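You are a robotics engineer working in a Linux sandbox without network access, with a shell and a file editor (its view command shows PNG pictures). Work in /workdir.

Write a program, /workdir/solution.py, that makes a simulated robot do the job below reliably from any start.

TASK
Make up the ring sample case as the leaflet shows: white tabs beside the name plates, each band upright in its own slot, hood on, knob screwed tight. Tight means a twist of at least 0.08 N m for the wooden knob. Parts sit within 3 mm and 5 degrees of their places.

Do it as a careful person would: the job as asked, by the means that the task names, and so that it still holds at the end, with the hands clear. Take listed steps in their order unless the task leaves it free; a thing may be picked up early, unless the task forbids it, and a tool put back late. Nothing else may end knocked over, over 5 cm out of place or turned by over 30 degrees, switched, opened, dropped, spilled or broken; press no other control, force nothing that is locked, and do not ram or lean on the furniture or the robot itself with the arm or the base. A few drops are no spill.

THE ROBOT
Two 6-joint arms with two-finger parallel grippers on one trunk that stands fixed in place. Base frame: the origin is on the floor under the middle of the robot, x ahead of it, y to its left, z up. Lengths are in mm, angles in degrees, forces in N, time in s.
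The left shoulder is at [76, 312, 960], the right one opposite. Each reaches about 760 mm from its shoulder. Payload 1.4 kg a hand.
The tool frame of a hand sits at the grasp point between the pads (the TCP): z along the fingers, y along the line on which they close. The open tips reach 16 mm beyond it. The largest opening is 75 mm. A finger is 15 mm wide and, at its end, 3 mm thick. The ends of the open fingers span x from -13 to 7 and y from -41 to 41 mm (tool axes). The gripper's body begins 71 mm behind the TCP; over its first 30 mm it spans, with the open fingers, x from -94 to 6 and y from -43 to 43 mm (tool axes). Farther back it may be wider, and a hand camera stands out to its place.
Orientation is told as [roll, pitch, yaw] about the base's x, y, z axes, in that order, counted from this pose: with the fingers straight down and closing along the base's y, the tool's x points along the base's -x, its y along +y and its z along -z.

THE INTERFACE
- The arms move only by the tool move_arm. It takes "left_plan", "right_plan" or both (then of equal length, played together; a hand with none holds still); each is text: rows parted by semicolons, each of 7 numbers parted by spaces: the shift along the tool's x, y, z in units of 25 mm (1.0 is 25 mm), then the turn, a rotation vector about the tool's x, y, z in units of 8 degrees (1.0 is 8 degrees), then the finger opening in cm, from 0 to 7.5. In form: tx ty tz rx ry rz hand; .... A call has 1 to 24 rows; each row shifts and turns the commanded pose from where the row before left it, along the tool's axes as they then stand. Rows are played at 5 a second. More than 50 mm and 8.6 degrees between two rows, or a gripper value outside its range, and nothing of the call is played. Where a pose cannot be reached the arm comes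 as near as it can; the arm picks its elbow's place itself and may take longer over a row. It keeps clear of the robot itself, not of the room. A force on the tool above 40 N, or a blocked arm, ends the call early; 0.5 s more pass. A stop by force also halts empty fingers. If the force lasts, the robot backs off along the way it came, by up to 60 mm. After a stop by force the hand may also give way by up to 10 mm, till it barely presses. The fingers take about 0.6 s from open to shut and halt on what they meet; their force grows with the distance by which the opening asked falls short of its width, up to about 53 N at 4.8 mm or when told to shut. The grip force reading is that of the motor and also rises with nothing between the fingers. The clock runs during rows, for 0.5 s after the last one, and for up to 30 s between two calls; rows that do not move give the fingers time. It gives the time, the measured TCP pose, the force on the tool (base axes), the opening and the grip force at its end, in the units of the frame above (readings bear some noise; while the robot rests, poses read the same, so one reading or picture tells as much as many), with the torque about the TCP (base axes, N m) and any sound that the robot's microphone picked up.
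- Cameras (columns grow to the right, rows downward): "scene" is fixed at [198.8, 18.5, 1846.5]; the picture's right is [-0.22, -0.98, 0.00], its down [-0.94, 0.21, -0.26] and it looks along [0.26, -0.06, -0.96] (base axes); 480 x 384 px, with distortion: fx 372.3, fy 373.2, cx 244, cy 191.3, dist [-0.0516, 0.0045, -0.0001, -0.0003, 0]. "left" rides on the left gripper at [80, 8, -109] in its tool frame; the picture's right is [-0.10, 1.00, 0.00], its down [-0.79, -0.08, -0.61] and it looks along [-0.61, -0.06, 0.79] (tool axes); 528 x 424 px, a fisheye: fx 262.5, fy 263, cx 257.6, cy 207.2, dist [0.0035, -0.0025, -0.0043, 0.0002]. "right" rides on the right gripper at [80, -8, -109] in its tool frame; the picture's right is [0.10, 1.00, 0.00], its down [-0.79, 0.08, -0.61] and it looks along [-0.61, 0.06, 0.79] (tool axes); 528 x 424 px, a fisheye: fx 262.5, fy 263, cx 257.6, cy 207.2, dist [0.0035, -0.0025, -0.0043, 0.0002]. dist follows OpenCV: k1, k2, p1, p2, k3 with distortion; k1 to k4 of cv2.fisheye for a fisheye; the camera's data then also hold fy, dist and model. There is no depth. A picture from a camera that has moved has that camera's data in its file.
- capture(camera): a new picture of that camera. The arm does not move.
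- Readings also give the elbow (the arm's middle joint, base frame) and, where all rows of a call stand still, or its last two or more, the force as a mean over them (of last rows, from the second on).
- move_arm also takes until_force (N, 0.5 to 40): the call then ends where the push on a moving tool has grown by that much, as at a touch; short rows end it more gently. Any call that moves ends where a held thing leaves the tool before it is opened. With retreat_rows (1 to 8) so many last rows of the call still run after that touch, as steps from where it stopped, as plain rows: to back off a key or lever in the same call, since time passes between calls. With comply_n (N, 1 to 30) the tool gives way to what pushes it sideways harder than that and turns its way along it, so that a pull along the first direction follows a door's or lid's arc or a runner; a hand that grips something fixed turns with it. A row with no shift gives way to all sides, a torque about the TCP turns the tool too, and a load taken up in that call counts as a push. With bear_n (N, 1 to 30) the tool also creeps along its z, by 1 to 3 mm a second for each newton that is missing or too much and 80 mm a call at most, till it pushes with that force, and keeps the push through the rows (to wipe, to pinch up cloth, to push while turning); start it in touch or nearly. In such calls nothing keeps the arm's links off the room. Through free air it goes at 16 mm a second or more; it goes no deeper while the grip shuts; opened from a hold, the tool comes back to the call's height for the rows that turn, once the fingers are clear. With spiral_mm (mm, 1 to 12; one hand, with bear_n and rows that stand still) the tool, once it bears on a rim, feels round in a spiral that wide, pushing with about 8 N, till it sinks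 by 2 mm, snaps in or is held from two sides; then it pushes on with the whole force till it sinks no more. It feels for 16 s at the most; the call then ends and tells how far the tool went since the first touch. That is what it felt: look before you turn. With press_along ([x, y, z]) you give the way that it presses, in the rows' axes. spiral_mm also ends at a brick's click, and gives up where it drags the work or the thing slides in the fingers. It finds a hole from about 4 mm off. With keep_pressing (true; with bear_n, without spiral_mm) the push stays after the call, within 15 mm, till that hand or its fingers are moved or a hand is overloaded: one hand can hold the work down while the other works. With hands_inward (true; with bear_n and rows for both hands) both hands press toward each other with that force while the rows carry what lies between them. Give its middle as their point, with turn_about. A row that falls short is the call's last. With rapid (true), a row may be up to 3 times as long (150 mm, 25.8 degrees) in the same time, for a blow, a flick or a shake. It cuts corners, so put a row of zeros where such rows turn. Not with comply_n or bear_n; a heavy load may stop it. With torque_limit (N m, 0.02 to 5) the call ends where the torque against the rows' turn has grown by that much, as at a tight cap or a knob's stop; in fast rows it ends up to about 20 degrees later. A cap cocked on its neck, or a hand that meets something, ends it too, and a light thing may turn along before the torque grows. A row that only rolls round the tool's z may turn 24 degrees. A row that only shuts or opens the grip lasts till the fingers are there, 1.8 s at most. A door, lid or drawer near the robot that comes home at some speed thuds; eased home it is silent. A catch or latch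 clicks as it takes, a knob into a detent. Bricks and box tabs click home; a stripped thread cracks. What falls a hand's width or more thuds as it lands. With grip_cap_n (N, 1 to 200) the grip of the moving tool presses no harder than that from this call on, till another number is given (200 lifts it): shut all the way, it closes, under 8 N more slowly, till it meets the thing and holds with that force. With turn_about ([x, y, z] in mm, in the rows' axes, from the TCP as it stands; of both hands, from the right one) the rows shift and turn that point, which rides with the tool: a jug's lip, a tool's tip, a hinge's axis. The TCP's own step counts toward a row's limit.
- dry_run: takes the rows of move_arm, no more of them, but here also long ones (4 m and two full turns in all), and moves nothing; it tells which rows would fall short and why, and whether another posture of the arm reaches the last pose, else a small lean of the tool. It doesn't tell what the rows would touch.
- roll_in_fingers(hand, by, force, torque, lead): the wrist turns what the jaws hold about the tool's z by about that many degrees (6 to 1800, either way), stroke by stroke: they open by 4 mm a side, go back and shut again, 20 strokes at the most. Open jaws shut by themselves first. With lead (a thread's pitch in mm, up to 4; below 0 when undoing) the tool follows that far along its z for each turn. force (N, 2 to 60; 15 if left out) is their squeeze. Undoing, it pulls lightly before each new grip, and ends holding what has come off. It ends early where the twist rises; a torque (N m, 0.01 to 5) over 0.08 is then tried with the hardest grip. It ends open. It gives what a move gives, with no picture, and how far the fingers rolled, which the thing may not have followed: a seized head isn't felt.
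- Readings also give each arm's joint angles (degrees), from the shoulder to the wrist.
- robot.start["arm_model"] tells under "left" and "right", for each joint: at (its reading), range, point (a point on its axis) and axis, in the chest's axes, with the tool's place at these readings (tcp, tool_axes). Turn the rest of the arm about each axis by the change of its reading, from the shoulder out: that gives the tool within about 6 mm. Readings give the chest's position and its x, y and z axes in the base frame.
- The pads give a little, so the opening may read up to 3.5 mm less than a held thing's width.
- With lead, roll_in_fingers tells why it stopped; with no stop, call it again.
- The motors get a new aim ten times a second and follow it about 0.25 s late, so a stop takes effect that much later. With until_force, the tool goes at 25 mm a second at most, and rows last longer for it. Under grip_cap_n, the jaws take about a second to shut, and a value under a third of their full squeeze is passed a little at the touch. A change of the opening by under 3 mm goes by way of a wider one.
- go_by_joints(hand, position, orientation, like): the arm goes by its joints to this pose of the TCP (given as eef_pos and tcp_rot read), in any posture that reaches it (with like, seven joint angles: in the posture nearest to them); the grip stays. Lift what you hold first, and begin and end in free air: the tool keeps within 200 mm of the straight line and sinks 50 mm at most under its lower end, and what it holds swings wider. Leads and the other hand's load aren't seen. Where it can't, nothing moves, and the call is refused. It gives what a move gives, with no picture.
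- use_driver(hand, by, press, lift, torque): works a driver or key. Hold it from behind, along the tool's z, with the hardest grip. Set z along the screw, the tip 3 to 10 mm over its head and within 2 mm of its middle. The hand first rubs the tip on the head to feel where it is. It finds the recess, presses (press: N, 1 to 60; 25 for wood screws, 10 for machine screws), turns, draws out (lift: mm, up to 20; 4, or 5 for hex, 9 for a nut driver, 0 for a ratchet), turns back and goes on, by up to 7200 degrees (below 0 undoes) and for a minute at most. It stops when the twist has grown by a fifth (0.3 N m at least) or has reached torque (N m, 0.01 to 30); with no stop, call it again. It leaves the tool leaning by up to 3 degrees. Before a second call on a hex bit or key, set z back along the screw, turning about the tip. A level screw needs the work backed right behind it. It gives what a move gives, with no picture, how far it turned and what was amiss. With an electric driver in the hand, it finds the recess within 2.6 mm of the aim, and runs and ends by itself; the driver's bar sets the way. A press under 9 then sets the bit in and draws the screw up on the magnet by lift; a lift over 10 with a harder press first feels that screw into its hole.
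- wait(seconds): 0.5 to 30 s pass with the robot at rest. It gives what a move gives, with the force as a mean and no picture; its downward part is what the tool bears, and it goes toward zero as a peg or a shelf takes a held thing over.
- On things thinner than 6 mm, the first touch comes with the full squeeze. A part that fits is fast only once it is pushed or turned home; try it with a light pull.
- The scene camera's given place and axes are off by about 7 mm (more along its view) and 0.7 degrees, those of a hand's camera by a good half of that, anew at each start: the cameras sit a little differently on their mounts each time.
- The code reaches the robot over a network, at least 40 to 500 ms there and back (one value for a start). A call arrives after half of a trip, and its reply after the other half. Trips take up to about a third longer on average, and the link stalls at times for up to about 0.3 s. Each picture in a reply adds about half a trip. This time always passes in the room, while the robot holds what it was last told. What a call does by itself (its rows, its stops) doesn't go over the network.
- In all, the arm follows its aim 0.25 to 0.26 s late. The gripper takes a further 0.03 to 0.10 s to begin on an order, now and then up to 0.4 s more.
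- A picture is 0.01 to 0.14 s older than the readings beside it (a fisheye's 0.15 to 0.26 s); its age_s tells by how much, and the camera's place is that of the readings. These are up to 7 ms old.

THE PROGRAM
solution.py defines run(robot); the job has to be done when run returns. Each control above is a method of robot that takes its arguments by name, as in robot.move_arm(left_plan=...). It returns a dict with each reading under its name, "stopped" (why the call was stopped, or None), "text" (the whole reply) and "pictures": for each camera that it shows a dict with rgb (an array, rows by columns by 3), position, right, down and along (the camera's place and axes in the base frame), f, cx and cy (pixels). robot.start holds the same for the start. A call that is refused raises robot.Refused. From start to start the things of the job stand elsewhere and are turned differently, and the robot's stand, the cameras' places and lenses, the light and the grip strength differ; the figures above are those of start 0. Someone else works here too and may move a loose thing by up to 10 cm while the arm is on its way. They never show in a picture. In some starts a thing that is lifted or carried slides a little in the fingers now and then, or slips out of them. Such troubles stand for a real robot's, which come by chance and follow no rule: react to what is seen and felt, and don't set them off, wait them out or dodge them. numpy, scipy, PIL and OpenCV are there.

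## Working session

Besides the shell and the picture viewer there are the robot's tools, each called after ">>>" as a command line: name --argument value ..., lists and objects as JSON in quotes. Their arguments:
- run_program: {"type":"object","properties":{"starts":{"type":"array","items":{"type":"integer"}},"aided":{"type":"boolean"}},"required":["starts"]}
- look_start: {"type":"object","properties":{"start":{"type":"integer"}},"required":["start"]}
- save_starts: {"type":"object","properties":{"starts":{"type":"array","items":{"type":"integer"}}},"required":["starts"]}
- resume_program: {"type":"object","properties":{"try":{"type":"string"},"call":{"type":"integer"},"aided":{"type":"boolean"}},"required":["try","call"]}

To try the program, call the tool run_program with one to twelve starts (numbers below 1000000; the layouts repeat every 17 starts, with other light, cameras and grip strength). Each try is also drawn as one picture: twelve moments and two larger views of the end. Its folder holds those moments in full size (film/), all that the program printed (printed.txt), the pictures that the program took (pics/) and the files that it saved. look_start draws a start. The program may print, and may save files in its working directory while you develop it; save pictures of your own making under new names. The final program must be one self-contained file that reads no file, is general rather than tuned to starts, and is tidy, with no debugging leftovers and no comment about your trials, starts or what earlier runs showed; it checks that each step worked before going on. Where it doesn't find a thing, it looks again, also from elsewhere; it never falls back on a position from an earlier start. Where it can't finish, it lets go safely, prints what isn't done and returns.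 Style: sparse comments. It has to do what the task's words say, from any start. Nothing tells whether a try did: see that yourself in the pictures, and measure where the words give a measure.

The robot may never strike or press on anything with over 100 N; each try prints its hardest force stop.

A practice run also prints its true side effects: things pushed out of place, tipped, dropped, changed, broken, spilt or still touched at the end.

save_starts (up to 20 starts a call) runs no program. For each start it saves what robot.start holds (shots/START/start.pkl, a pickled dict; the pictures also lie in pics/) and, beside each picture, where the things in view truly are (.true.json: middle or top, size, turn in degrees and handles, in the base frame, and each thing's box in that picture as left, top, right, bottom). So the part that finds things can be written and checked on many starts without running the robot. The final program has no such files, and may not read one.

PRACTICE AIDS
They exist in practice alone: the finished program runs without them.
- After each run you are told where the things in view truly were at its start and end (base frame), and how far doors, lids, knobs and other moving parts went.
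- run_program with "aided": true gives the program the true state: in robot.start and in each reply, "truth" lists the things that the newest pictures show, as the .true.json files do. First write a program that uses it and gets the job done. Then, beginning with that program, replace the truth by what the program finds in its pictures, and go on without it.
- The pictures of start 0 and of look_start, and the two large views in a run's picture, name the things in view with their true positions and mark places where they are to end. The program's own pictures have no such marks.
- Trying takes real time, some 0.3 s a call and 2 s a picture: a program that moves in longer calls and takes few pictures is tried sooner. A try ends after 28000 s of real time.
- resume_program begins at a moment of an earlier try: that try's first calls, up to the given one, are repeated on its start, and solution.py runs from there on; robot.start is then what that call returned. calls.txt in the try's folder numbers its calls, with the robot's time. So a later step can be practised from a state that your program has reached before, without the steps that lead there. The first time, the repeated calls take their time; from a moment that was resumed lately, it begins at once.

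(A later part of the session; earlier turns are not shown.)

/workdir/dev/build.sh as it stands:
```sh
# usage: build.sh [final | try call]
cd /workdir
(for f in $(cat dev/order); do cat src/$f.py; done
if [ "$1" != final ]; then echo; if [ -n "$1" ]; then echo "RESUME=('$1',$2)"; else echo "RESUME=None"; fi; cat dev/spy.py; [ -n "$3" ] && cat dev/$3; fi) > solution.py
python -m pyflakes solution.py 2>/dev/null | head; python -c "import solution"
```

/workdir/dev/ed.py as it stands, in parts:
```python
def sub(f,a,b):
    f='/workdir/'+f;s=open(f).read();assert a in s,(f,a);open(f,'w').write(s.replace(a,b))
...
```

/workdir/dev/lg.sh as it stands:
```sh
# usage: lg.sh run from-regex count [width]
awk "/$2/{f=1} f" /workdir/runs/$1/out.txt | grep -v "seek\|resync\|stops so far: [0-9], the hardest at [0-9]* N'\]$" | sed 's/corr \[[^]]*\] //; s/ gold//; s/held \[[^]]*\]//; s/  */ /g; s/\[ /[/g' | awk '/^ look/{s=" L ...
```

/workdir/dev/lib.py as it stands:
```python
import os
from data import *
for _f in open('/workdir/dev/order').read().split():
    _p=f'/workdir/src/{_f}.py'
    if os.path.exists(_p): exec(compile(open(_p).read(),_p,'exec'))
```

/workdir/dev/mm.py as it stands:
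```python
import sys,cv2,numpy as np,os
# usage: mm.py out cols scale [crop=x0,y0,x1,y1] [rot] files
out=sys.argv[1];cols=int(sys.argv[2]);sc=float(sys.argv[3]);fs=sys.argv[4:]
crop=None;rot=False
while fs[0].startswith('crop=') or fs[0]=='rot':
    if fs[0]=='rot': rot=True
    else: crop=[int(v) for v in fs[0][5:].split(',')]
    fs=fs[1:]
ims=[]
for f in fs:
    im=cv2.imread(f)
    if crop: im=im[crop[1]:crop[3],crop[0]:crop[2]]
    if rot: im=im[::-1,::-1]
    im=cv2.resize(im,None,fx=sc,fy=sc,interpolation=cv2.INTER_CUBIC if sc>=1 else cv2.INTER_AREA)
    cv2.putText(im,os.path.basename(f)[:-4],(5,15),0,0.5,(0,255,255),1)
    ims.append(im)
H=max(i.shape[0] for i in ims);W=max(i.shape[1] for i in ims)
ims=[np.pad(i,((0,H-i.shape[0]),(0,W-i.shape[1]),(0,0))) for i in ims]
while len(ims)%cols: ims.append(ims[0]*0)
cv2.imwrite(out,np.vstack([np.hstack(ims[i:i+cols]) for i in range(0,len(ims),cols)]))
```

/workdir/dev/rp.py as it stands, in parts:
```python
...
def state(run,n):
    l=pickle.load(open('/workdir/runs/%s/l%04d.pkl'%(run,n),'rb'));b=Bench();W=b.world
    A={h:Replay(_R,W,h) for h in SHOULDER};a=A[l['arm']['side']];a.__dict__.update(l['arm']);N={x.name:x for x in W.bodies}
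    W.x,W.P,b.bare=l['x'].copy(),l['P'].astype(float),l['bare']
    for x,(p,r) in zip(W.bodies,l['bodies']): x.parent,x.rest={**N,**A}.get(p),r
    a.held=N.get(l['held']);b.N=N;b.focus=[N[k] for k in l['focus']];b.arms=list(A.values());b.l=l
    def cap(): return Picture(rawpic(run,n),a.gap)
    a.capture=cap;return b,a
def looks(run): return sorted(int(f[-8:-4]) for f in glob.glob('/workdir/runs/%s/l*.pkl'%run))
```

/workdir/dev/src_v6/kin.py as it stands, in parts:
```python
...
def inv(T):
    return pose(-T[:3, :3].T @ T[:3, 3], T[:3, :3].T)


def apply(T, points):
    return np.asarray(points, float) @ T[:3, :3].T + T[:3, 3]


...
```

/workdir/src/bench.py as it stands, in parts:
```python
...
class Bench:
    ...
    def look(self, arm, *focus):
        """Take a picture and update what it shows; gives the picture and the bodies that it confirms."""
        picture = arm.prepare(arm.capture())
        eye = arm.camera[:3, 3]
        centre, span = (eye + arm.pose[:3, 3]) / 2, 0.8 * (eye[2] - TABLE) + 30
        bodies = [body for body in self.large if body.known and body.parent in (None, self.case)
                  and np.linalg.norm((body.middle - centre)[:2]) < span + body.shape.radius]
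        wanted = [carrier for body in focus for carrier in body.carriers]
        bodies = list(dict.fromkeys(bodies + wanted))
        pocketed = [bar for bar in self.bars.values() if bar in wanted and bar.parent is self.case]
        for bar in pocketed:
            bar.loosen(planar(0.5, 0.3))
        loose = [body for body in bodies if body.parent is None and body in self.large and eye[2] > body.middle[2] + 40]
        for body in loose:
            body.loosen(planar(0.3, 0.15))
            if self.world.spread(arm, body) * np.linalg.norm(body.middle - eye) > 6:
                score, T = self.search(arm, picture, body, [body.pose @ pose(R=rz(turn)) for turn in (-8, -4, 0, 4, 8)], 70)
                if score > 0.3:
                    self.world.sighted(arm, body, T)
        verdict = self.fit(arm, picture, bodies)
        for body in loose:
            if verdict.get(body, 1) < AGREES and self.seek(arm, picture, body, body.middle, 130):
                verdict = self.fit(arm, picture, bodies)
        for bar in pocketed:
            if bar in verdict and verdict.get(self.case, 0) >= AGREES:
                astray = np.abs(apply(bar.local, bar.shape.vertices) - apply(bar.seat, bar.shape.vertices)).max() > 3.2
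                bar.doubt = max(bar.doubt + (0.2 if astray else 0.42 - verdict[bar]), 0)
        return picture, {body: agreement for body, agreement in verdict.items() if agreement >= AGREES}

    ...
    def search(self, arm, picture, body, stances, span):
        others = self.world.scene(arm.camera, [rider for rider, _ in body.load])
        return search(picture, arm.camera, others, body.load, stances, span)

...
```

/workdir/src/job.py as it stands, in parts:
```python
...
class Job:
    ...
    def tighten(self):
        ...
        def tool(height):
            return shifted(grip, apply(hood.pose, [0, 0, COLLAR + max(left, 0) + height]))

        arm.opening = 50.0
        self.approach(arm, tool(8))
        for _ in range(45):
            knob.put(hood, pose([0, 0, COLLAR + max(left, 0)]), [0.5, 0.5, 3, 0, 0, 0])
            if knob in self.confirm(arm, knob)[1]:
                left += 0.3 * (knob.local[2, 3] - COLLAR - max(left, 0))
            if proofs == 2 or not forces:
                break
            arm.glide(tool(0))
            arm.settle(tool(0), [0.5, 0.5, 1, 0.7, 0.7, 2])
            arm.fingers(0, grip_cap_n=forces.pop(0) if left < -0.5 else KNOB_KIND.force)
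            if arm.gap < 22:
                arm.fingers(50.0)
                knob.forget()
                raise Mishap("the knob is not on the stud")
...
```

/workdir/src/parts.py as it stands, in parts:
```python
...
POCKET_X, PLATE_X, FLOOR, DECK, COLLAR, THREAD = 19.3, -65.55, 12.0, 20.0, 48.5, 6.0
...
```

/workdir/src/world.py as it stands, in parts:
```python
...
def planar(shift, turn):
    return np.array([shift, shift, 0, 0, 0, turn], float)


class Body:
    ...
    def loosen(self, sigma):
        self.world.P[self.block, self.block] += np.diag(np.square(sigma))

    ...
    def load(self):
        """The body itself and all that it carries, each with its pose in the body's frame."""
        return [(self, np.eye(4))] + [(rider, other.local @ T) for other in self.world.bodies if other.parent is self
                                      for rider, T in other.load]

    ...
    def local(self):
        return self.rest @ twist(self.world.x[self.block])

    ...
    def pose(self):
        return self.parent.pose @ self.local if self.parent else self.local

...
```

```bash
cd /workdir/dev; K=gbar sh lg.sh 043_start172 '===== narrow white gold band' 70 240
```

```text
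===== narrow white band call 765 t 1504 cpu 1
 plan left w 3.0 direct at [458.8 291.8 756. ] rpy [0. -0. -97.2] lean -21.5 room 3.5 cpu 0
 L771l nwband:0.51 L774l nwband:0.50 grip 2.7 14.5 q [-6.8 41.1 98. 42.6 -1. -94.5]
 L781l gbar:0.27 knob:0.74 nwband:0.56 gap 2.7 rel [-1.3 -4.8 27.2 -0.5 -0.1 -0.6]
 L784l gbar:0.28 knob:0.70 nwband:0.66 gap 2.7 rel [0.4 0.4 13.5 0.1 -0.1 0.2]
 enc0 [-0.1 0.1 12.3 -0. 0.1 0. ]
 enc1 [0.9 -1.4 6.4 0.1 0. -0.2]
 enc1 [0.9 -0. 5.5 0.1 -0.2 -0.1]
 L788l gbar:0.28 knob:0.72 nwband:0.30 gap 2.7 rel [0.7 0.5 6.1 0.3 -0.2 0. ]
 # 790 move_arm ['the left tool went since the first touch: [0.1, 0.2, -0.9]']
 L792l gbar:0.20 knob:0.71 nwband:0.26 gap 2.7 rel [2.5 1. 5.2 1.3 1.5 -0.4]
 settle False 8 [-2.6 1.8 -3.6 0.6 0.5 0.2] -> [-1.7 1.9 -3.3 0.6 0.3 0. ]
 L803l gbar:0.30 knob:0.67 nwband:0.67 gap 2.7 rel [1.2 1.7 15.2 0.5 -0.8 0. ]
 settle True 8 [-1.4 1. -3.7 0.8 0.5 -0. ] -> [0.3 -0.4 1. 0.3 -0.1 -0.2]
 L812l gbar:0.24 knob:0.70 nwband:0.36 gap 2.7 rel [0.5 -0.4 11.1 -0. -0.6 0. ]
Trying again: the green bar does not look seated
 L816l gbar:0.21 gap 2.7 rel [-0.9 -1.8 0.7 -0. 0.2 -0.4]
 stop [432. 40. 750.5] up [0. 0. 1.] rpy [-0.4 0.3 -71.8]
 L819l gbar:0.22 nwband:0.17 gap 2.7 L821l gbar:0.21 nwband:0.29 gap 2.7 L829l knob:0.73 L833l gbar:0.11 knob:0.86 pose 2 [433.1 40.3 750.5] up [0. 0. 1.] clarity 0.42 
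 L836l knob:0.79 pose 3 [433.2 40.7 751.2] up [0. 0. 1.] clarity 0.41 
===== green bar call 836 t 1650 cpu 22
 L837l knob:0.77 rel [-0.9 -1.8 0.7 -0. 0.2 -0.4]
 L840l L844l pose 2 [257.3 -41.7 762.8] up [0. -0. 1.] clarity 0.69 SEAT
 L847l pose 3 [257.5 -41.9 761.3] up [0. -0. 1.] clarity 0.61 SEAT
 L848l gbar:0.25 rel [0. 0. 0. 0. 0. 0.]
 L851l gbar:0.15 perch True ['0.18', '0.07', '0.41', '0.14', '0.48', '0.14', '0.19', '0.21', '0.19']
 plan right w 30 direct at [257.7 -39.9 766.5] rpy [18.6 0.1 -3.5] lean -36.2 room 1.4 cpu 0
 L856r gbar:0.49 rel [-0.5 -5.4 5.1 -17.9 0.8 -0.4]
 L859r gbar:0.45 rel [-0.6 -5.3 5. -17.6 0.8 -0.5]
 grip 29.6 24.6 q [42. 23.1 128.3 13.2 13.1 -49. ]
 L865r gbar:0.55 gap 29.6 L868r gbar:0.49 gap 29.6 rel [0.2 -1. 10.3 -0.7 -0.3 0.3]
 enc0 [0. 0.1 10.2 -0.3 -0.2 -0. ]
 enc1 [-0.7 0.7 3.8 0.3 0.2 0. ]
 enc1 [-0.4 0.6 0.3 0.2 0.1 0. ]
 L872r gbar:0.48 gap 29.6 rel [-0.3 0.9 0.7 0.2 0.3 -0.1]
 L876r gbar:0.53 rel [-0.5 0.7 0.7 -0.4 0.9 0.1]
 plan left w 3.0 direct at [433.4 40.6 751.2] rpy [-0. 0. -72.3] lean -7.9 room 12.7 cpu 0
 L881l gbar:0.58 knob:0.90 nwband:0.41 L884l gbar:0.65 knob:0.84 nwband:0.39 settle True 6 [0.1 -0.3 -4.1 -0.2 0.3 0.9] -> [0.4 -0.2 -0.1 -0.5 0.4 0.3]
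 grip 2.7 20.0 q [-36.8 61.4 60.2 59.3 -0.1 -38.2]
 L895l gbar:0.60 knob:0.75 nwband:0.80 gap 2.7 rel [-1.5 0.5 29.4 -0.1 0.2 0.5]
 L900l gbar:0.50 knob:0.72 nwband:0.74 gap 2.7 rel [-1.1 -0.2 11.8 -0. -0.1 0.1]
 enc0 [0.4 -0.1 11.9 -0.1 -0.4 0.1]
 enc1 [0.9 1. 4.1 -0. -0.3 0.1]
 enc1 [0.6 0.5 0.7 -0.1 -0.2 0.1]
 L904l gbar:0.52 knob:0.73 nwband:0.44 gap 2.7 rel [0.9 0. 1. -0.2 -0.2 -0. ]
 L908l gbar:0.52 knob:0.75 nwband:0.44 rel [0.3 0. -0.1 -1.8 0. -1.2]
===== inspect
 L911l gbar:0.46 wplate:0.27 yplate:0.70 rplate:0.71 wrband:0.43 mrband:0.20 nrband:0.21 wyband:0.24 myband:0.20 nyband:0.26 wwband:0.43 mwband:0.41 nwband:0.45 rel [0.1 0.5 0.3 -1.6 0. -0.4]
 L914l gbar:0.26 wplate:0.61 mrband:0.86 nrband:0.55 wyband:0.82 myband:0.65 nyband:0.54 rel [1.2 -0.2 0.6 -0.1 0.1 -0.3]
Traceback (most recent call last):
 File "solution.py", line 2345, in g
 try: f(s)
 ~^^^
 File "solution.py", line 2233, in work
 self.install(self.todo[0])
 ~~~~~~~~~~~~^^^^^^^^^^^^^^
 File "solution.py", line 2370, in _install
 if p is s.bench.hood: raise Unable('test over')
 ^^^^^^^^^^^^^^^^^^^^^^^^^
<run_path>.Unable: test over

Traceback (most recent call last):
 File "solution.py", line 2363, in run
 job.work();job.withdraw()
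 ~~~~~~~~^^
 File "solution.py", line 2345, in g
 try: f(s)
 ~^^^
 File "solution.py", line 2233, in work
 self.install(self.todo[0])
```

```bash
cd /workdir/dev; rm -rf src_v7; cp -r ../src src_v7; python - <<'E'
import glob,re
for d in sorted(glob.glob('../runs/041_*')):
    if '172' in d: continue
    L=[l for l in open(d+'/out.txt') if l.startswith('=====') and 'call' in l or l.startswith('END')]
    c=[int(re.search(r'(call|END) (\d+)',l)[2]) for l in L]
    print(d[-3:],' '.join('%s@%d:%d'%(''.join(w[0] for w in l[6:l.index(' call')].split() if w!='gold'),a,b-a) for l,a,b in zip(L,c,c[1:]) if b-a>75))
E
```

```text
170 gb@43:81 b@768:190
173 bb@100:88 k@749:77 b@826:263
174 bb@142:93 myb@513:125 b@967:175
175 b@626:143
176 b@662:164
177 b@709:192
178 h@532:84 b@649:163
179 mwb@588:84 b@802:170
180 rp@248:104 nyb@522:79 b@833:174
181 wp@165:213 b@882:429
186 mwb@696:88 b@950:313
```

```bash
cd /workdir/dev; for s in 181 186 173; do echo "== $s"; awk '/===== knob/{f=1} f' ../runs/041_start$s/out.txt | grep "stroke\|felt\|Trying\|grip\|====\|#" | sed 's/q \[.*//; s/\[.*\]//; s/  */ /g; s/stroke/s/; s/grip/g/' | tr -d '\n' | cut -c1-1500; echo; done; K=rbar sh lg.sh 041_start174 '===== medium yellow gold band' 30 200
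```

```text
== 181
===== knob call 807 t 1550 cpu 136Trying again: the knob was hard to see g 25.0 15.1  s 175 ===== base call 882 t 1702 cpu 153 g 25.0 11.7  s 212  g 25.0 9.9  s 212  g 25.0 10.6  s 212  g 25.0 11.1  s 212  g 25.0 11.5  s 208  g 25.0 9.9  s 212  g 25.0 11.1  s 208  g 25.0 9.2  s 212  g 25.0 13.3  s 211  g 25.0 11.1  # 1003 move_arm  s 179  g 25.4 8.7  # 1015 move_arm  s 179  g 25.0 13.6  # 1027 move_arm  s 178  g 25.4 8.8  # 1040 move_arm  s 174  g 25.0 11.6  s 211  g 25.0 10.8  # 1063 move_arm  s 184  g 25.0 11.7  # 1074 move_arm  s 174  g 25.0 11.6  # 1087 move_arm  s 177  g 25.0 10.9  # 1099 move_arm  # 1100 go_by_joints  s 187  g 25.0 12.0  s 211  g 25.0 10.6  # 1125 move_arm  s 156  g 25.0 11.3  # 1136 move_arm  s 158  g 25.0 14.4  # 1147 move_arm  s 180  g 25.4 9.1  # 1159 move_arm  s 177  g 25.0 11.8  # 1173 move_arm  s 183  g 25.0 8.8  # 1184 move_arm  s 178  g 25.0 9.7  # 1195 move_arm  s 179  g 25.4 9.5  # 1207 move_arm  s 213  g 25.4 9.0  s 211  g 25.0 11.5  # 1230 move_arm  s 178  g 25.0 9.8  # 1243 move_arm  s 179  g 25.0 12.9  s 211  g 25.0 10.8  # 1265 move_arm  s 179  g 25.0 8.9  s 211  g 25.0 20.7  s 26  felt 0.310 g 25.0 19.9  s 26  felt 0.323

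== 186
===== knob call 922 t 1793 cpu 243 g 24.9 12.6  s 23 ===== base call 950 t 1851 cpu 248 g 24.9 14.4  s 200  g 25.2 12.5  s 200  g 24.9 10.9  s 200  g 24.9 10.2  s 200  g 24.9 11.0  s 200  g 24.9 10.6  s 200  g 24.9 11.1  s 200  g 24.9 11.2  s 199  g 24.9 11.2  s 199  g 24.9 10.8  s 199  g 24.9 11.9  s 203  g 24.6 21.8  s 27  felt 0.188 g 24.9 20.7  s 27  felt 0.155 g 24.9 14.2  s 199  g 24.9 21.5  s 26  felt 0.175 g 24.9 12.3  s 199  g 24.6 33.5  s 26  felt 0.215 g 24.6 33.1  s 26  felt 0.247

== 173
===== knob call 749 t 1465 cpu 188Trying again: the knob was not where it had been g 24.8 15.0  s 12 ===== base call 826 t 1597 cpu 201 g 24.8 11.4  s 148  g 24.8 11.1  s 152  g 24.8 11.5  s 148  g 24.8 10.8  s 148  g 24.8 9.5  s 152  g 24.8 10.2  s 152  g 24.8 11.5  s 152  g 25.2 12.0  s 152  g 24.8 10.4  s 152  g 25.2 12.1  s 160  g 24.8 11.5  s 152  g 24.8 10.6  s 152  g 24.8 20.7  s 28  felt 0.085 g 24.8 12.1  s 156  g 24.8 20.6  s 28  felt 0.070 g 24.8 10.7  s 147  g 24.8 21.5  s 27  felt 0.240 g 24.8 33.0  s 26  felt 0.340

===== medium yellow band call 513 t 917 cpu 93
 plan left w 5.5 direct at [589.5 239.9 756. ] rpy [-0. 0. -105.5] lean 0.4 room 3.5 cpu 0
 L516l myband:0.38 L522l myband:0.51 settle False 8 [3.3 -2.7 2.1 -0.2 -0.7 -0.4] -> [2. -0.9 0.8 1. -0.9 0.2]
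 grip 5.2 16.1 q [-11.8 74.9 32. 72.9 0.6 -96.2]
 L535l rbar:0.28 myband:0.51 gap 5.2 rel [-0.1 -1.6 26.9 -0.6 0.1 -0.9]
 L538l rbar:0.16 myband:0.72 gap 5.2 rel [1.3 -0.8 11.4 -0.7 0.5 -0.4]
 settle True 8 [0.7 1.4 0.1 -0.5 -0.7 0.4] -> [-0.2 0.2 -0.4 -0.8 -0.4 -0. ]
 L547l rbar:0.19 myband:0.70 gap 5.2 rel [0.2 0.1 11.8 -0.6 1.5 -0.2]
 settle False 8 [-0.2 0.6 -0.3 -1.5 -0.6 0.2] -> [0.3 0.3 -0.8 -1.8 -0.5 -0.2]
 enc0 [-0.2 -0.4 12.3 -0.5 1.8 0.2]
 enc1 [1.2 -0.8 8.5 0.2 -0. -0.1]
 L557l rbar:0.16 myband:0.66 gap 5.2 rel [1.2 -0.6 8.6 0.1 0.3 -0.1]
 # 559 move_arm ['the left tool went since the first touch: [-0.2, 0.2, -0.2]']
 L561l rbar:0.09 myband:0.55 gap 5.2 rel [5.5 6.2 8.9 5. -2.1 0.4]
 settle True 8 [1.6 1. -1. -0. 0. 0.2] -> [-0.2 1. -1.1 -0.2 0.3 0.2]
 L572l rbar:0.08 myband:0.57 gap 5.2 rel [1.3 -0.1 12.8 0.2 0.3 -0.1]
 settle True 8 [0.3 1.3 -1.3 -0.3 0.2 0.1] -> [-0.2 -0. 0.4 -0.6 -0. 0. ]
 enc0 [-0.1 0.2 11.1 -0. 0.6 -0. ]
 enc1 [1. 0.1 9.1 0.2 0.2 -0.1]
 L582l rbar:0.07 myband:0.51 gap 5.2 rel [1.2 0.3 9.4 0.3 0.1 -0.1]
 # 584 move_arm ['the left tool went since the first touch: [2.0, -1.3, -9.0]', 'stopped in row 2 (left hand): it sank and bears again, or is held from two sides; the commanded pose is now the measure
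 L586l rbar:0.08 gap 5.2 rel [2.8 2.5 -0. 0.9 -0.3 -0. ]
 L589l rbar:0.10 myband:0.69 gap 5.2 rel [1.3 -1. 12.9 -0.2 0.2 -0.3]
 settle True 8 [1.1 1.3 -1.4 -0.2 -0.2 0.3] -> [0.2 -0.3 1.2 -0.8 -0.1 -0. ]
 L598l rbar:0.10 myband:0.61 gap 5.2 rel [-0.9 0. 10.2 -0.2 0.8 0.1]
 enc0 [0. 0.3 11.7 -0.2 0.5 -0.1]
 enc1 [1.8 1.1 8.8 0.3 -0.2 -0.1]
 L601l rbar:0.09 myband:0.50 gap 5.2 rel [2. 1.1 8.8 0.2 -0.2 -0. ]
 # 603 move_arm ['the left tool went since the first touch: [-0.1, 0.5, -8.1]', 'stopped in row 2 (left hand): it sank and bears again, or is held from two sides; the commanded pose is now the measure
 L605l rbar:0.07 gap 5.2 rel [2.8 2.5 0.1 0.6 -0.2 0. ]
```

```bash
cd /workdir/dev; K=hood sh lg.sh 041_start181 '===== hood' 400 210 | grep -v "grip\|settle" | sed 's/stroke \([0-9]*\).*/s\1/' | head -78 | cut -c1-190; R=../runs/041_start181; ls $R/o1[012]*.jpg | head -3
```

```text
===== hood call 773 t 1482 cpu 131
 plan right w 6 direct at [399.9 -216.6 768.5] rpy [-0. -0. 115.6] lean -22.4 room 49.2 cpu 0
 L788r knob:0.74 hood:0.91 gap 4.7 L792r knob:0.75 hood:0.89 gap 4.7 rel [0.1 0.3 9.4 0.1 0.4 0.1]
 enc0 [0.2 0.2 8.4 -0.1 0.5 0.1]
 enc1 [1. -0.2 0.6 -0.2 -0.3 0. ]
 enc1 [1.2 0.7 0.2 0. 0.1 -0.1]
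 L803r knob:0.83 hood:0.90 gap 4.7 rel [1. 0.2 0.4 0.1 -0.2 -0.1]
 L807r hood:0.83 knob:0.71 rel [1. 0.1 0.1 0.1 -0.3 -0.1]
===== knob call 807 t 1550 cpu 136
 plan left w 26 direct at [571.4 64.9 752. ] rpy [-0. -25. -23.] lean -6.1 room 7.8 cpu 0
 L811l knob:0.59 L814l knob:0.21 L818l hood:0.80 knob:0.71Trying again: the knob was hard to see
 plan left w 26 direct at [571.6 64.6 752. ] rpy [0. -35. -73.1] lean -7.0 room 1.9 cpu 0
 L831l hood:0.74 knob:0.59 gap 25.0 rel [-0.2 -0.8 21. 1.7 2.3 -0.3]
 L834l hood:0.77 knob:0.46 gap 25.0 rel [0.4 -0.3 5.7 1.5 1.3 0.2]
 enc0 [-0.4 0.1 4.8 0.6 0.3 0.5]
 enc1 [-1.4 -1.8 1.4 -0.3 0.2 0.1]
 enc1 [-0.6 -2.7 2.5 -0.4 -0.1 -0.2]
 L845l hood:0.75 knob:0.53 gap 25.0 rel [-1.1 -2.4 2.2 -0.4 0.3 -0.3]
 L850l hood:0.73 knob:0.36 gap 25.0 rel [0.5 -0.3 4.3 -0.5 -0.6 0.2]
 enc0 [-0. 0.1 3.8 -0.2 -0.3 -0.1]
 enc1 [-2.3 0.5 3.1 -0.3 -0.1 -0.3]
 L860l hood:0.73 knob:0.45 gap 25.0 rel [-2.2 0.2 2.4 0.6 0.9 -0.2]
 L864l hood:0.74 knob:0.46 gap 25.0 rel [0.1 -0.3 5.6 0.2 0.5 0.1]
 enc0 [-1.2 0.5 4.8 0.5 0.7 -0.2]
 enc1 [0.6 -0.1 -0.3 0.2 -0. -0. ]
 enc1 [0.4 0. -0.2 0.2 -0. -0. ]
 L875l hood:0.44 knob:0.45 gap 25.0 rel [0.8 -0.3 -0.6 1.5 1.1 -0. ]
 s175
 L882l hood:0.54 knob:0.64 rel [0.1 0.4 -0.3 0.4 0.2 0. ]
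===== base call 882 t 1702 cpu 153
 L886l hood:0.72 knob:0.71 rel [0.3 0. -0.3 0. 0. 0. ]
 s212
 L902l hood:0.60 knob:0.67 rel [-0.1 -0.9 -0.8 0. 0. 0. ]
 s212
 L913l hood:0.82 knob:0.65 rel [0. -0.5 -1.5 0. 0. 0. ]
 s212
 L927l hood:0.66 knob:0.63 rel [-0. -0.7 -2.1 0. 0. 0. ]
 s212
 L938l hood:0.62 knob:0.61 rel [0.1 -0.8 -2.6 0. 0. 0. ]
 s208
 L951l hood:0.68 knob:0.65 rel [-0. -0.7 -3.3 0. 0. 0. ]
 s212
 L962l hood:0.81 knob:0.67 rel [0.2 -0.4 -3.9 0. 0. 0. ]
 s208
 L974l hood:0.75 knob:0.68 rel [0.1 -0.5 -4.6 0. 0. 0. ]
 s212
 L985l hood:0.81 knob:0.59 rel [0.1 -0.5 -5.2 0. 0. 0. ]
 s211
 L998l hood:0.79 knob:0.54 rel [0.3 -0.3 -5.8 0. 0. 0. ]
 # 1003 move_arm ['stopped in row 24 (left hand): the held thing left the tool; the commanded pose is now the measured one']
 s179
 L1009l hood:0.21 knob:0.52 rel [0.4 -0.5 -4. 0. 0. 0. ]
 # 1015 move_arm ['stopped in row 24 (left hand): the held thing left the tool; the commanded pose is now the measured one']
 s179
 L1021l hood:0.19 knob:0.51 rel [0.4 -0.5 -4. 0. 0. 0. ]
 # 1027 move_arm ['stopped in row 24 (left hand): the held thing left the tool; the commanded pose is now the measured one']
 s178
 L1033l hood:0.19 knob:0.56 rel [0.4 -0.5 -4. 0. 0. 0. ]
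 # 1040 move_arm ['stopped in row 23 (left hand): the held thing left the tool; the commanded pose is now the measured one']
 s174
 L1046l hood:0.19 knob:0.51 rel [0.4 -0.5 -3.9 0. 0. 0. ]
 s211
 L1058l hood:0.49 knob:0.57 rel [0.5 0.1 -5.6 0. 0. 0. ]
 # 1063 move_arm ['stopped in row 24 (left hand): the held thing left the tool; the commanded pose is now the measured one']
 s184
 L1069l hood:0.19 knob:0.54 rel [0.4 -0.5 -4. 0. 0. 0. ]
 # 1074 move_arm ['stopped in row 23 (left hand): the held thing left the tool; the commanded pose is now the measured one']
 s174
 L1080l hood:0.20 knob:0.53 rel [0.4 -0.5 -4.1 0. 0. 0. ]
 # 1087 move_arm ['stopped in row 24 (left hand): the held thing left the tool; the commanded pose is now the measured one']
 s177
 L1093l hood:0.16 knob:0.55 rel [0.5 -0.5 -4. 0. 0. 0. ]
 # 1099 move_arm ['stopped in row 24 (left hand): the held thing left the tool; the commanded pose is now the measured one']
 # 1100 go_by_joints ['stopped (left hand): the held thing left the tool; the commanded pose is now the measured one']
 s187
 L1105l hood:0.20 knob:0.52 rel [0.5 -0.4 -4.3 0. 0. 0. ]
 s211
 L1118l hood:0.49 knob:0.54 rel [0.4 0. -5.5 0. 0. 0. ]
../runs/041_start181/o1009.jpg
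../runs/041_start181/o1021.jpg
../runs/041_start181/o1033.jpg
```

```bash
cd /workdir/dev; R=../runs/041_start181; grep "stroke" $R/out.txt | sed 's/  */ /g; s/stroke//' | tr -d '\n' | cut -c1-1000; echo; python mm.py a.png 3 0.8 crop=200,0,900,600 $R/o0998.jpg $R/o1009.jpg $R/o1058.jpg; python - <<'E'
from rp import *
for n in (985,998,1009,1021,1046,1058):
    b,a=state('041_start181',n);print(n,apply(inv(b.hood.pose),a.pose[:3,3]),a.q)
M=pickle.load(open('../runs/041_start181/moves.pkl','rb'))
for m in M:
    if 985<m['n']<1022 and m['kind']=='drive': print(m['n'],len(m['x']),m['q0'][5].round(),m['q'][5].round(),m['M'],m['F'])
E
```

```text
  175 [-0.1, -0.04, 0.08]  212 [0.05, 0.07, 0.03]  212 [-0.01, -0.02, 0.08]  212 [-0.06, 0.02, 0.08]  212 [0.06, 0.04, 0.05]  208 [0.04, 0.08, 0.06]  212 [0.06, 0.02, 0.04]  208 [0.01, -0.02, 0.11]  212 [0.01, -0.01, 0.07]  211 [-0.03, 0.01, 0.06]  179 [-0.01, 0.0, 0.07]  179 [0.0, 0.0, 0.08]  178 [0.02, -0.01, 0.06]  174 [0.02, -0.04, 0.06]  211 [0.01, -0.03, 0.14]  184 [0.05, -0.03, 0.04]  174 [0.02, -0.06, 0.04]  177 [0.0, 0.01, 0.11]  187 [-0.02, -0.01, -0.01]  211 [-0.07, -0.1, 0.15]  156 [0.02, -0.03, 0.05]  158 [-0.01, 0.03, 0.03]  180 [-0.01, -0.01, 0.06]  177 [0.03, -0.01, 0.02]  183 [0.02, 0.03, 0.04]  178 [0.01, 0.02, 0.05]  179 [-0.01, -0.02, 0.02]  213 [0.03, 0.0, -0.01]  211 [0.01, -0.07, 0.26]  178 [0.02, 0.0, 0.05]  179 [0.04, 0.0, 0.07]  211 [-0.04, -0.02, 0.2]  179 [0.04, -0.02, 0.03]  211 [0.0, 0.02, 0.15]  26 [-0.03, -0.11, 0.35]  26 [0.0, -0.01, 0.31]

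985 [-3.4 -1.8 79.5] [-25.1  43.1  80.6  60.9  -2.1  95.9]
998 [-3.3 -0.2 78.2] [-25.1  42.9  81.1  60.7  -2.   95.9]
1009 [-3.2 -1.6 78.9] [-25.   43.2  80.5  61.1  -2.2  95.8]
1021 [-1.5 -1.2 79.2] [-25.   42.7  81.3  60.6  -2.2  95.9]
1046 [-3.1 -1.3 78.5] [-25.   43.1  80.9  60.7  -2.2  95.7]
1058 [-3.1 -1.6 78.1] [-25.   43.3  80.5  61.   -2.1  95.9]
986 1 96.0 96.0 [0.03, 0.03, 0.03] [1.2, -1.0, 0.8]
993 54 96.0 -104.0 [-0.03, 0.01, 0.06] [5.2, -4.0, -0.5]
996 27 -105.0 96.0 [0.04, 0.05, 0.0] [3.8, -1.9, -0.5]
999 1 96.0 96.0 [0.01, 0.02, -0.04] [-1.2, 0.3, 1.0]
1004 54 95.0 -71.0 [-0.01, 0.0, 0.07] [-2.9, 0.7, 0.5]
1007 23 -72.0 96.0 [-0.04, 0.05, 0.01] [3.6, -1.2, -1.1]
1010 1 96.0 96.0 [0.01, 0.05, -0.05] [-1.0, -0.9, 1.1]
1016 54 96.0 -71.0 [0.0, 0.0, 0.08] [-0.3, -0.2, -2.1]
1019 23 -71.0 96.0 [0.01, -0.01, -0.08] [1.3, -0.4, -1.4]
```

View /workdir/dev/a.png

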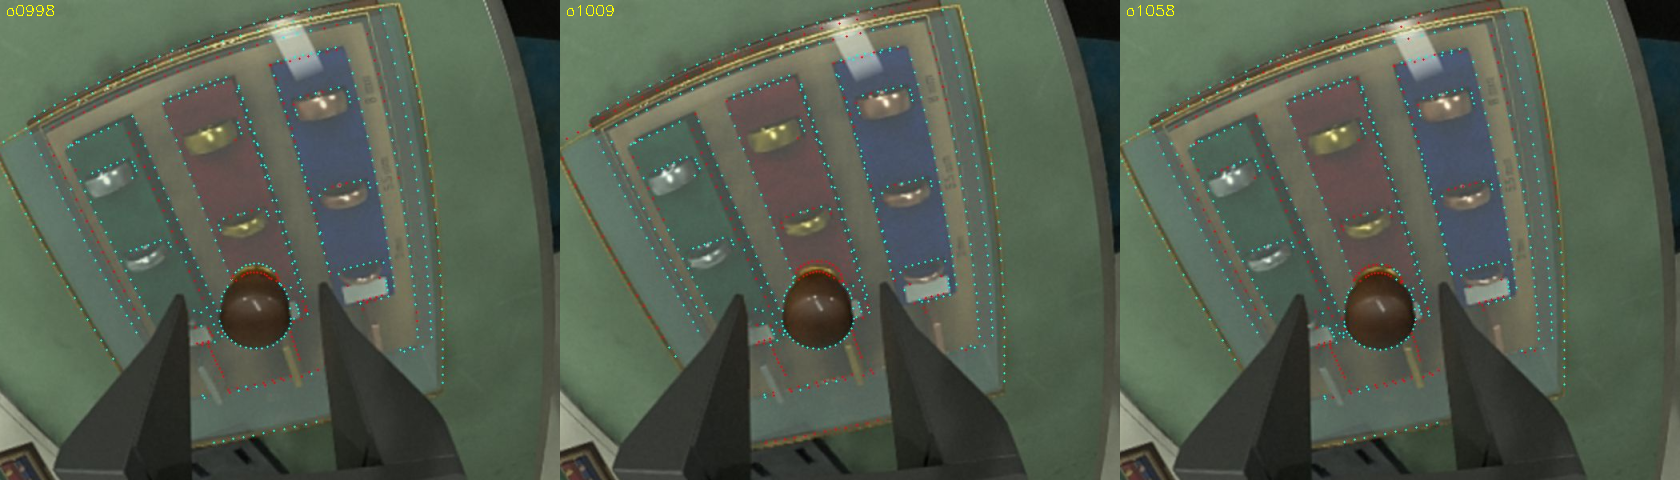

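```bash
cd /workdir/dev; python - <<'E'
from ed import *
sub('src/bench.py','''        pocketed = [bar for bar in self.bars.values() if bar in wanted and bar.parent is self.case]
        for bar in pocketed:
            bar.loosen(planar(0.5, 0.3))
''','''        with_play = [body for body in self.large if body in wanted and body.parent is self.case]
        for body in with_play:
            body.loosen(planar(0.5, 0.3))
''')
sub('src/bench.py','''        for bar in pocketed:
            if bar in verdict and''','''        for bar in self.bars.values():
            if bar in with_play and bar in verdict and''')
sub('src/job.py','''                left += 0.3 * (knob.local[2, 3] - COLLAR - max(left, 0))
''','''                seen = knob.local[2, 3] - COLLAR
                left += (0.3 if seen > 3 or seen < left else 0.1) * (seen - max(left, 0))
''')
E
cat > w34.py <<'E'
from rp import *
for run,ns in [('041_start181',[845,875,886,902,951,998,1009,1021,1058,1093]),('041_start186',None),('041_start173',None)]:
    if ns is None: ns=looks(run)[-16::2]
    o=[]
    for n in ns:
        b,a=state(run,n);p,v=b.look(a,*b.focus);o.append('%d h%.2f k%.2f %s'%(n,v.get(b.hood,0),v.get(b.knob,0),(inv(b.hood.pose)@b.knob.pose)[:3,3]-[0,0,COLLAR]))
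    print(run,'; '.join(o))
E
OMP_NUM_THREADS=1 python w34.py; sh lg.sh 041_start181 '===== white gold plate' 75 150 | grep -v "settle True" | cut -c1-130
```

```text
041_start181 845 h0.75 k0.53 [-1.  -2.5  8.2]; 875 h0.71 k0.46 [ 0.9 -1.1  5.3]; 886 h0.79 k0.70 [ 0.2 -0.2  5.4]; 902 h0.80 k0.66 [ 0.  -0.3  4.9]; 951 h0.83 k0.65 [ 0.  -0.3  2.5]; 998 h0.82 k0.56 [ 0.2 -0.3 -0. ]; 1009 h0.86 k0.56 [ 0.2 -0.3 -0.2]; 1021 h0.86 k0.55 [ 0.2 -0.3 -0.1]; 1058 h0.85 k0.56 [ 0.1 -0.3 -0.4]; 1093 h0.85 k0.58 [ 0.1 -0.3 -0.2]
041_start186 1007 h0.87 k0.59 [-0.   0.1  4. ]; 1037 h0.86 k0.56 [-0.   0.1  2.9]; 1066 h0.86 k0.60 [-0.   0.1  1.8]; 1101 h0.86 k0.62 [-0.1  0.1  0.6]; 1136 h0.87 k0.55 [-0.1  0.2 -0.2]; 1174 h0.86 k0.55 [-0.1  0.2 -0.4]; 1211 h0.87 k0.54 [-0.1  0.2 -0.4]; 1241 h0.88 k0.63 [-0.1  0.1 -0.4]
041_start173 878 h0.81 k0.63 [-0.  -0.3  4.2]; 909 h0.82 k0.58 [-0.1 -0.3  3.4]; 935 h0.83 k0.63 [-0.  -0.3  2.7]; 962 h0.83 k0.58 [-0.1 -0.3  1.8]; 990 h0.84 k0.58 [ 0.1 -0.4  0.9]; 1019 h0.83 k0.53 [ 0.1 -0.3  0.4]; 1045 h0.81 k0.53 [ 0.1 -0.4 -0.1]; 1072 h0.83 k0.66 [-0.  -0.4 -0.4]
===== white plate call 165 t 323 cpu 37
 plan right w 4 direct at [560.8 -195.3 760. ] rpy [0. -35. 74.3] lean -14.0 room 3.2 cpu 0
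 L168r wplate:0.69 L171r wplate:0.64 grip 3.1 32.7 q [7.2 55. 73.7 37.8 29.7 64.2]
 L178r knob:0.73 wplate:0.44 gap 3.1 rel [2.9 -5.1 28. -1. -0.3 0.3]
 L182r knob:0.67 gap 3.1 rel [0.3 -0.2 9. -0.2 -0.8 0.1]
 settle False 8 [0.1 -0.2 0.9 0.8 -0.3 -0.1] -> [-0.1 -0.7 -0.9 0.8 -0.2 -0.2]
 enc0 [-0.3 -0.1 10.8 -0. -0.8 0.2]
 enc1 [-0.1 -1. 7.1 0.1 -0.2 0. ]
 L192r knob:0.65 gap 3.1 rel [0.6 -0.3 6.6 0.1 -0.5 0. ]
 L203r knob:0.65 gap 3.1 rel [0.2 0.3 8.7 -0.2 -0.4 -0.2]
 settle False 8 [-0. 2. 1.3 0.3 -0.3 0.2] -> [0.2 1.2 0.8 -0.1 -0.4 -0.1]
 L212r knob:0.65 gap 3.1 rel [0.1 0.7 8.7 -0.4 -0.3 -0. ]
 settle False 8 [-0.5 2.1 1.2 0.2 -0.5 0. ] -> [-0. 1.3 0.6 -0.1 -0.7 -0.3]
 L221r knob:0.65 gap 3.1 rel [-0. 0.6 9. -0.7 -0.2 0.2]
 settle False 8 [-0.6 2. 1. 0.1 -0.7 -0.2] -> [0.2 0.9 0.4 -0.2 -0.8 -0.3]
 enc0 [-1.1 -0.4 9.6 -0.8 0. 0.3]
 enc1 [0.4 0.4 6.7 -0.4 -0.2 -0.4]
 enc1 [-0.1 -0.6 6. -0.4 -0.1 -0.3]
 L232r knob:0.61 gap 3.1 rel [0.2 0.4 6.4 -0.3 -0.1 -0.4]
 L243r knob:0.64 gap 3.1 rel [-0.2 -0.3 9.2 -0.2 -0.5 -0.1]
 settle False 8 [0.5 2. 0.7 0.4 -0.3 0.1] -> [0.4 1.8 -0.1 0.3 -0.3 0. ]
 L252r knob:0.67 gap 3.1 rel [-0.2 -0.3 9.2 -0.2 -0.7 -0.1]
 settle False 8 [0.5 1.9 0.7 0.6 -0.4 0.1] -> [0.3 1.5 -0.2 0.5 -0.3 0. ]
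 L261r knob:0.66 gap 3.1 rel [-0.3 -0.2 9.6 -0.2 -0.8 -0. ]
 settle False 8 [0.5 1.7 0.3 0.7 -0.4 0. ] -> [0.4 1.7 -0.3 0.6 -0.3 -0.1]
 enc0 [-0.5 -0.2 10.2 -0.2 -0.6 0.1]
 enc1 [0.4 -0.4 5.5 -0.3 -0.6 -0.2]
 enc1 [0.2 -0.8 5.2 -0.3 -0.6 -0.3]
 L272r knob:0.64 gap 3.1 rel [0.2 -0.2 6.3 -0.2 -0.3 -0.3]
 settle False 8 [0. 3. 3. 0.6 -0.6 0.3] -> [-2.4 -2.1 -3.1 -0.7 0.1 -0.2]
 L283r knob:0.68 wplate:0.62 gap 3.1 rel [-5.1 1.7 13.5 -0.1 -0.4 0.2]
 settle False 8 [-2.1 -2. -3.6 0.4 -0.2 -0.2] -> [-0.1 -0.8 -5.8 1. -0.6 -0.1]
 L292r knob:0.67 wplate:0.59 gap 3.1 rel [-2.8 0.9 16. -0.3 -2.1 -0. ]
 settle False 8 [-1.3 -0.7 -6.3 2. -0.7 0. ] -> [-0.4 -2.4 -3.9 1. -0.7 -0.4]
 enc0 [-4.8 -0.3 13.7 -0.5 -1.1 0.4]
 enc1 [-6.2 0.1 12.7 0.5 0.4 0.3]
 L302r knob:0.66 wplate:0.65 gap 3.1 rel [-6.5 0. 12.6 0.6 -0.1 0.4]
 L312r knob:0.67 wplate:0.62 gap 3.1 rel [-2. -0.1 14.8 0.4 -0.8 0.1]
 settle False 8 [0.3 -0. -0.9 0.9 0.2 -0.1] -> [0.3 1.4 -1.4 1.2 0. 0.2]
 enc0 [-0.4 0.1 15.3 0.3 -1.2 -0.2]
 enc1 [-2. -1.9 12.4 -0.2 -0.3 0.1]
 L322r knob:0.62 wplate:0.60 gap 3.1 rel [-0.9 -1.2 11.8 -0.2 -0.7 0. ]
 stop [304. 72. 740.] up [0. 0. 1.] rpy [-0.3 -37.7 118.9]
 L326r wplate:0.08 gap 3.1 L328r wplate:0.50 gap 3.1 L334r wplate:0.29 L337r L341r pose 2 [300.6 81.8 754.4] up [0. 0. -1.] clarit
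 L344r pose 3 [303.4 77. 755.1] up [0. 0. -1.] clarity 0.36 
 plan left w 4 direct at [303.4 77. 755.1] rpy [-0. 0. -68.] lean -22.2 room 14.1 cpu 0
 L348l wplate:0.36 L351l wplate:0.25 grip 3.1 33.1 q [-42.8 37.9 106.4 41.1 -2.9 -20.5]
 L358l knob:0.83 wplate:0.74 gap 3.1 L360l knob:0.91 wplate:0.71 gap 3.1 rel [0.7 0.6 11.4 0.3 1. -0.5]
 enc0 [-0.6 -0.2 10.4 -0. 1.1 0.2]
 enc1 [-0.1 -1.2 1.2 -0.1 0.6 -0.2]
 enc1 [0. -1. 0.7 -0.2 0.2 0. ]
 L371l knob:0.83 gap 3.1 rel [0. -0.6 0.7 -0.2 0.8 -0.1]
 L375l knob:0.87 wplate:0.58 rel [-0. 0.1 -0.1 1.3 0.1 -0.4]
 L378l knob:0.83 perch False ['0.27', '0.11', '0.08', '0.13', '0.15']
===== yellow plate call 378 t 689 cpu 61
 plan right w 4 direct at [574.2 -149.9 760. ] rpy [0. -30. 74.3] lean -8.6 room 3.4 cpu 0
 grip 3.1 32.9 q [13.7 61.2 60.6 44.2 24.7 59. ]
 L394r knob:0.79 gap 3.1 L399r gap 3.1 rel [-0.5 -1.6 9.7 0.4 -0.5 -0.1]
 L408r gap 3.1 rel [0.7 1.1 9.7 0.8 -1.1 -0.4]
 enc0 [0.6 0.3 10.2 0.4 -0.8 -0.3]
 enc1 [1.1 -0.6 4.9 -0. -0.4 -0.1]
 enc1 [0.3 -1.8 0.3 -0.1 -0.4 0. ]
 L419r gap 3.1 rel [0.4 -0.4 1.1 0.1 -0.3 -0.1]
 L423r knob:0.78 yplate:0.57 rel [-0.1 -0.5 0.3 -0.4 0.7 0.1]
 L426r perch False ['0.72', '0.25', '0.23', '0.20', '0.21']
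===== rose plate call 426 t 776 cpu 66
 plan right w 4 direct at [548.9 -242.5 760. ] rpy [-0. -25. 74.3] lean -13.5 room 3.6 cpu 0
 L429r rplate:0.47 L432r rplate:0.43 grip 3.1 32.4 q [5.2 54.2 72.7 45.1 22.1 69.8]
```

```bash
cd /workdir/dev; rm -rf src_v7; cp -r ../src src_v7; sh build.sh; df -h /workdir | tail -1
```

```text
/dev/vda        252G   15G   68G  18% /
```

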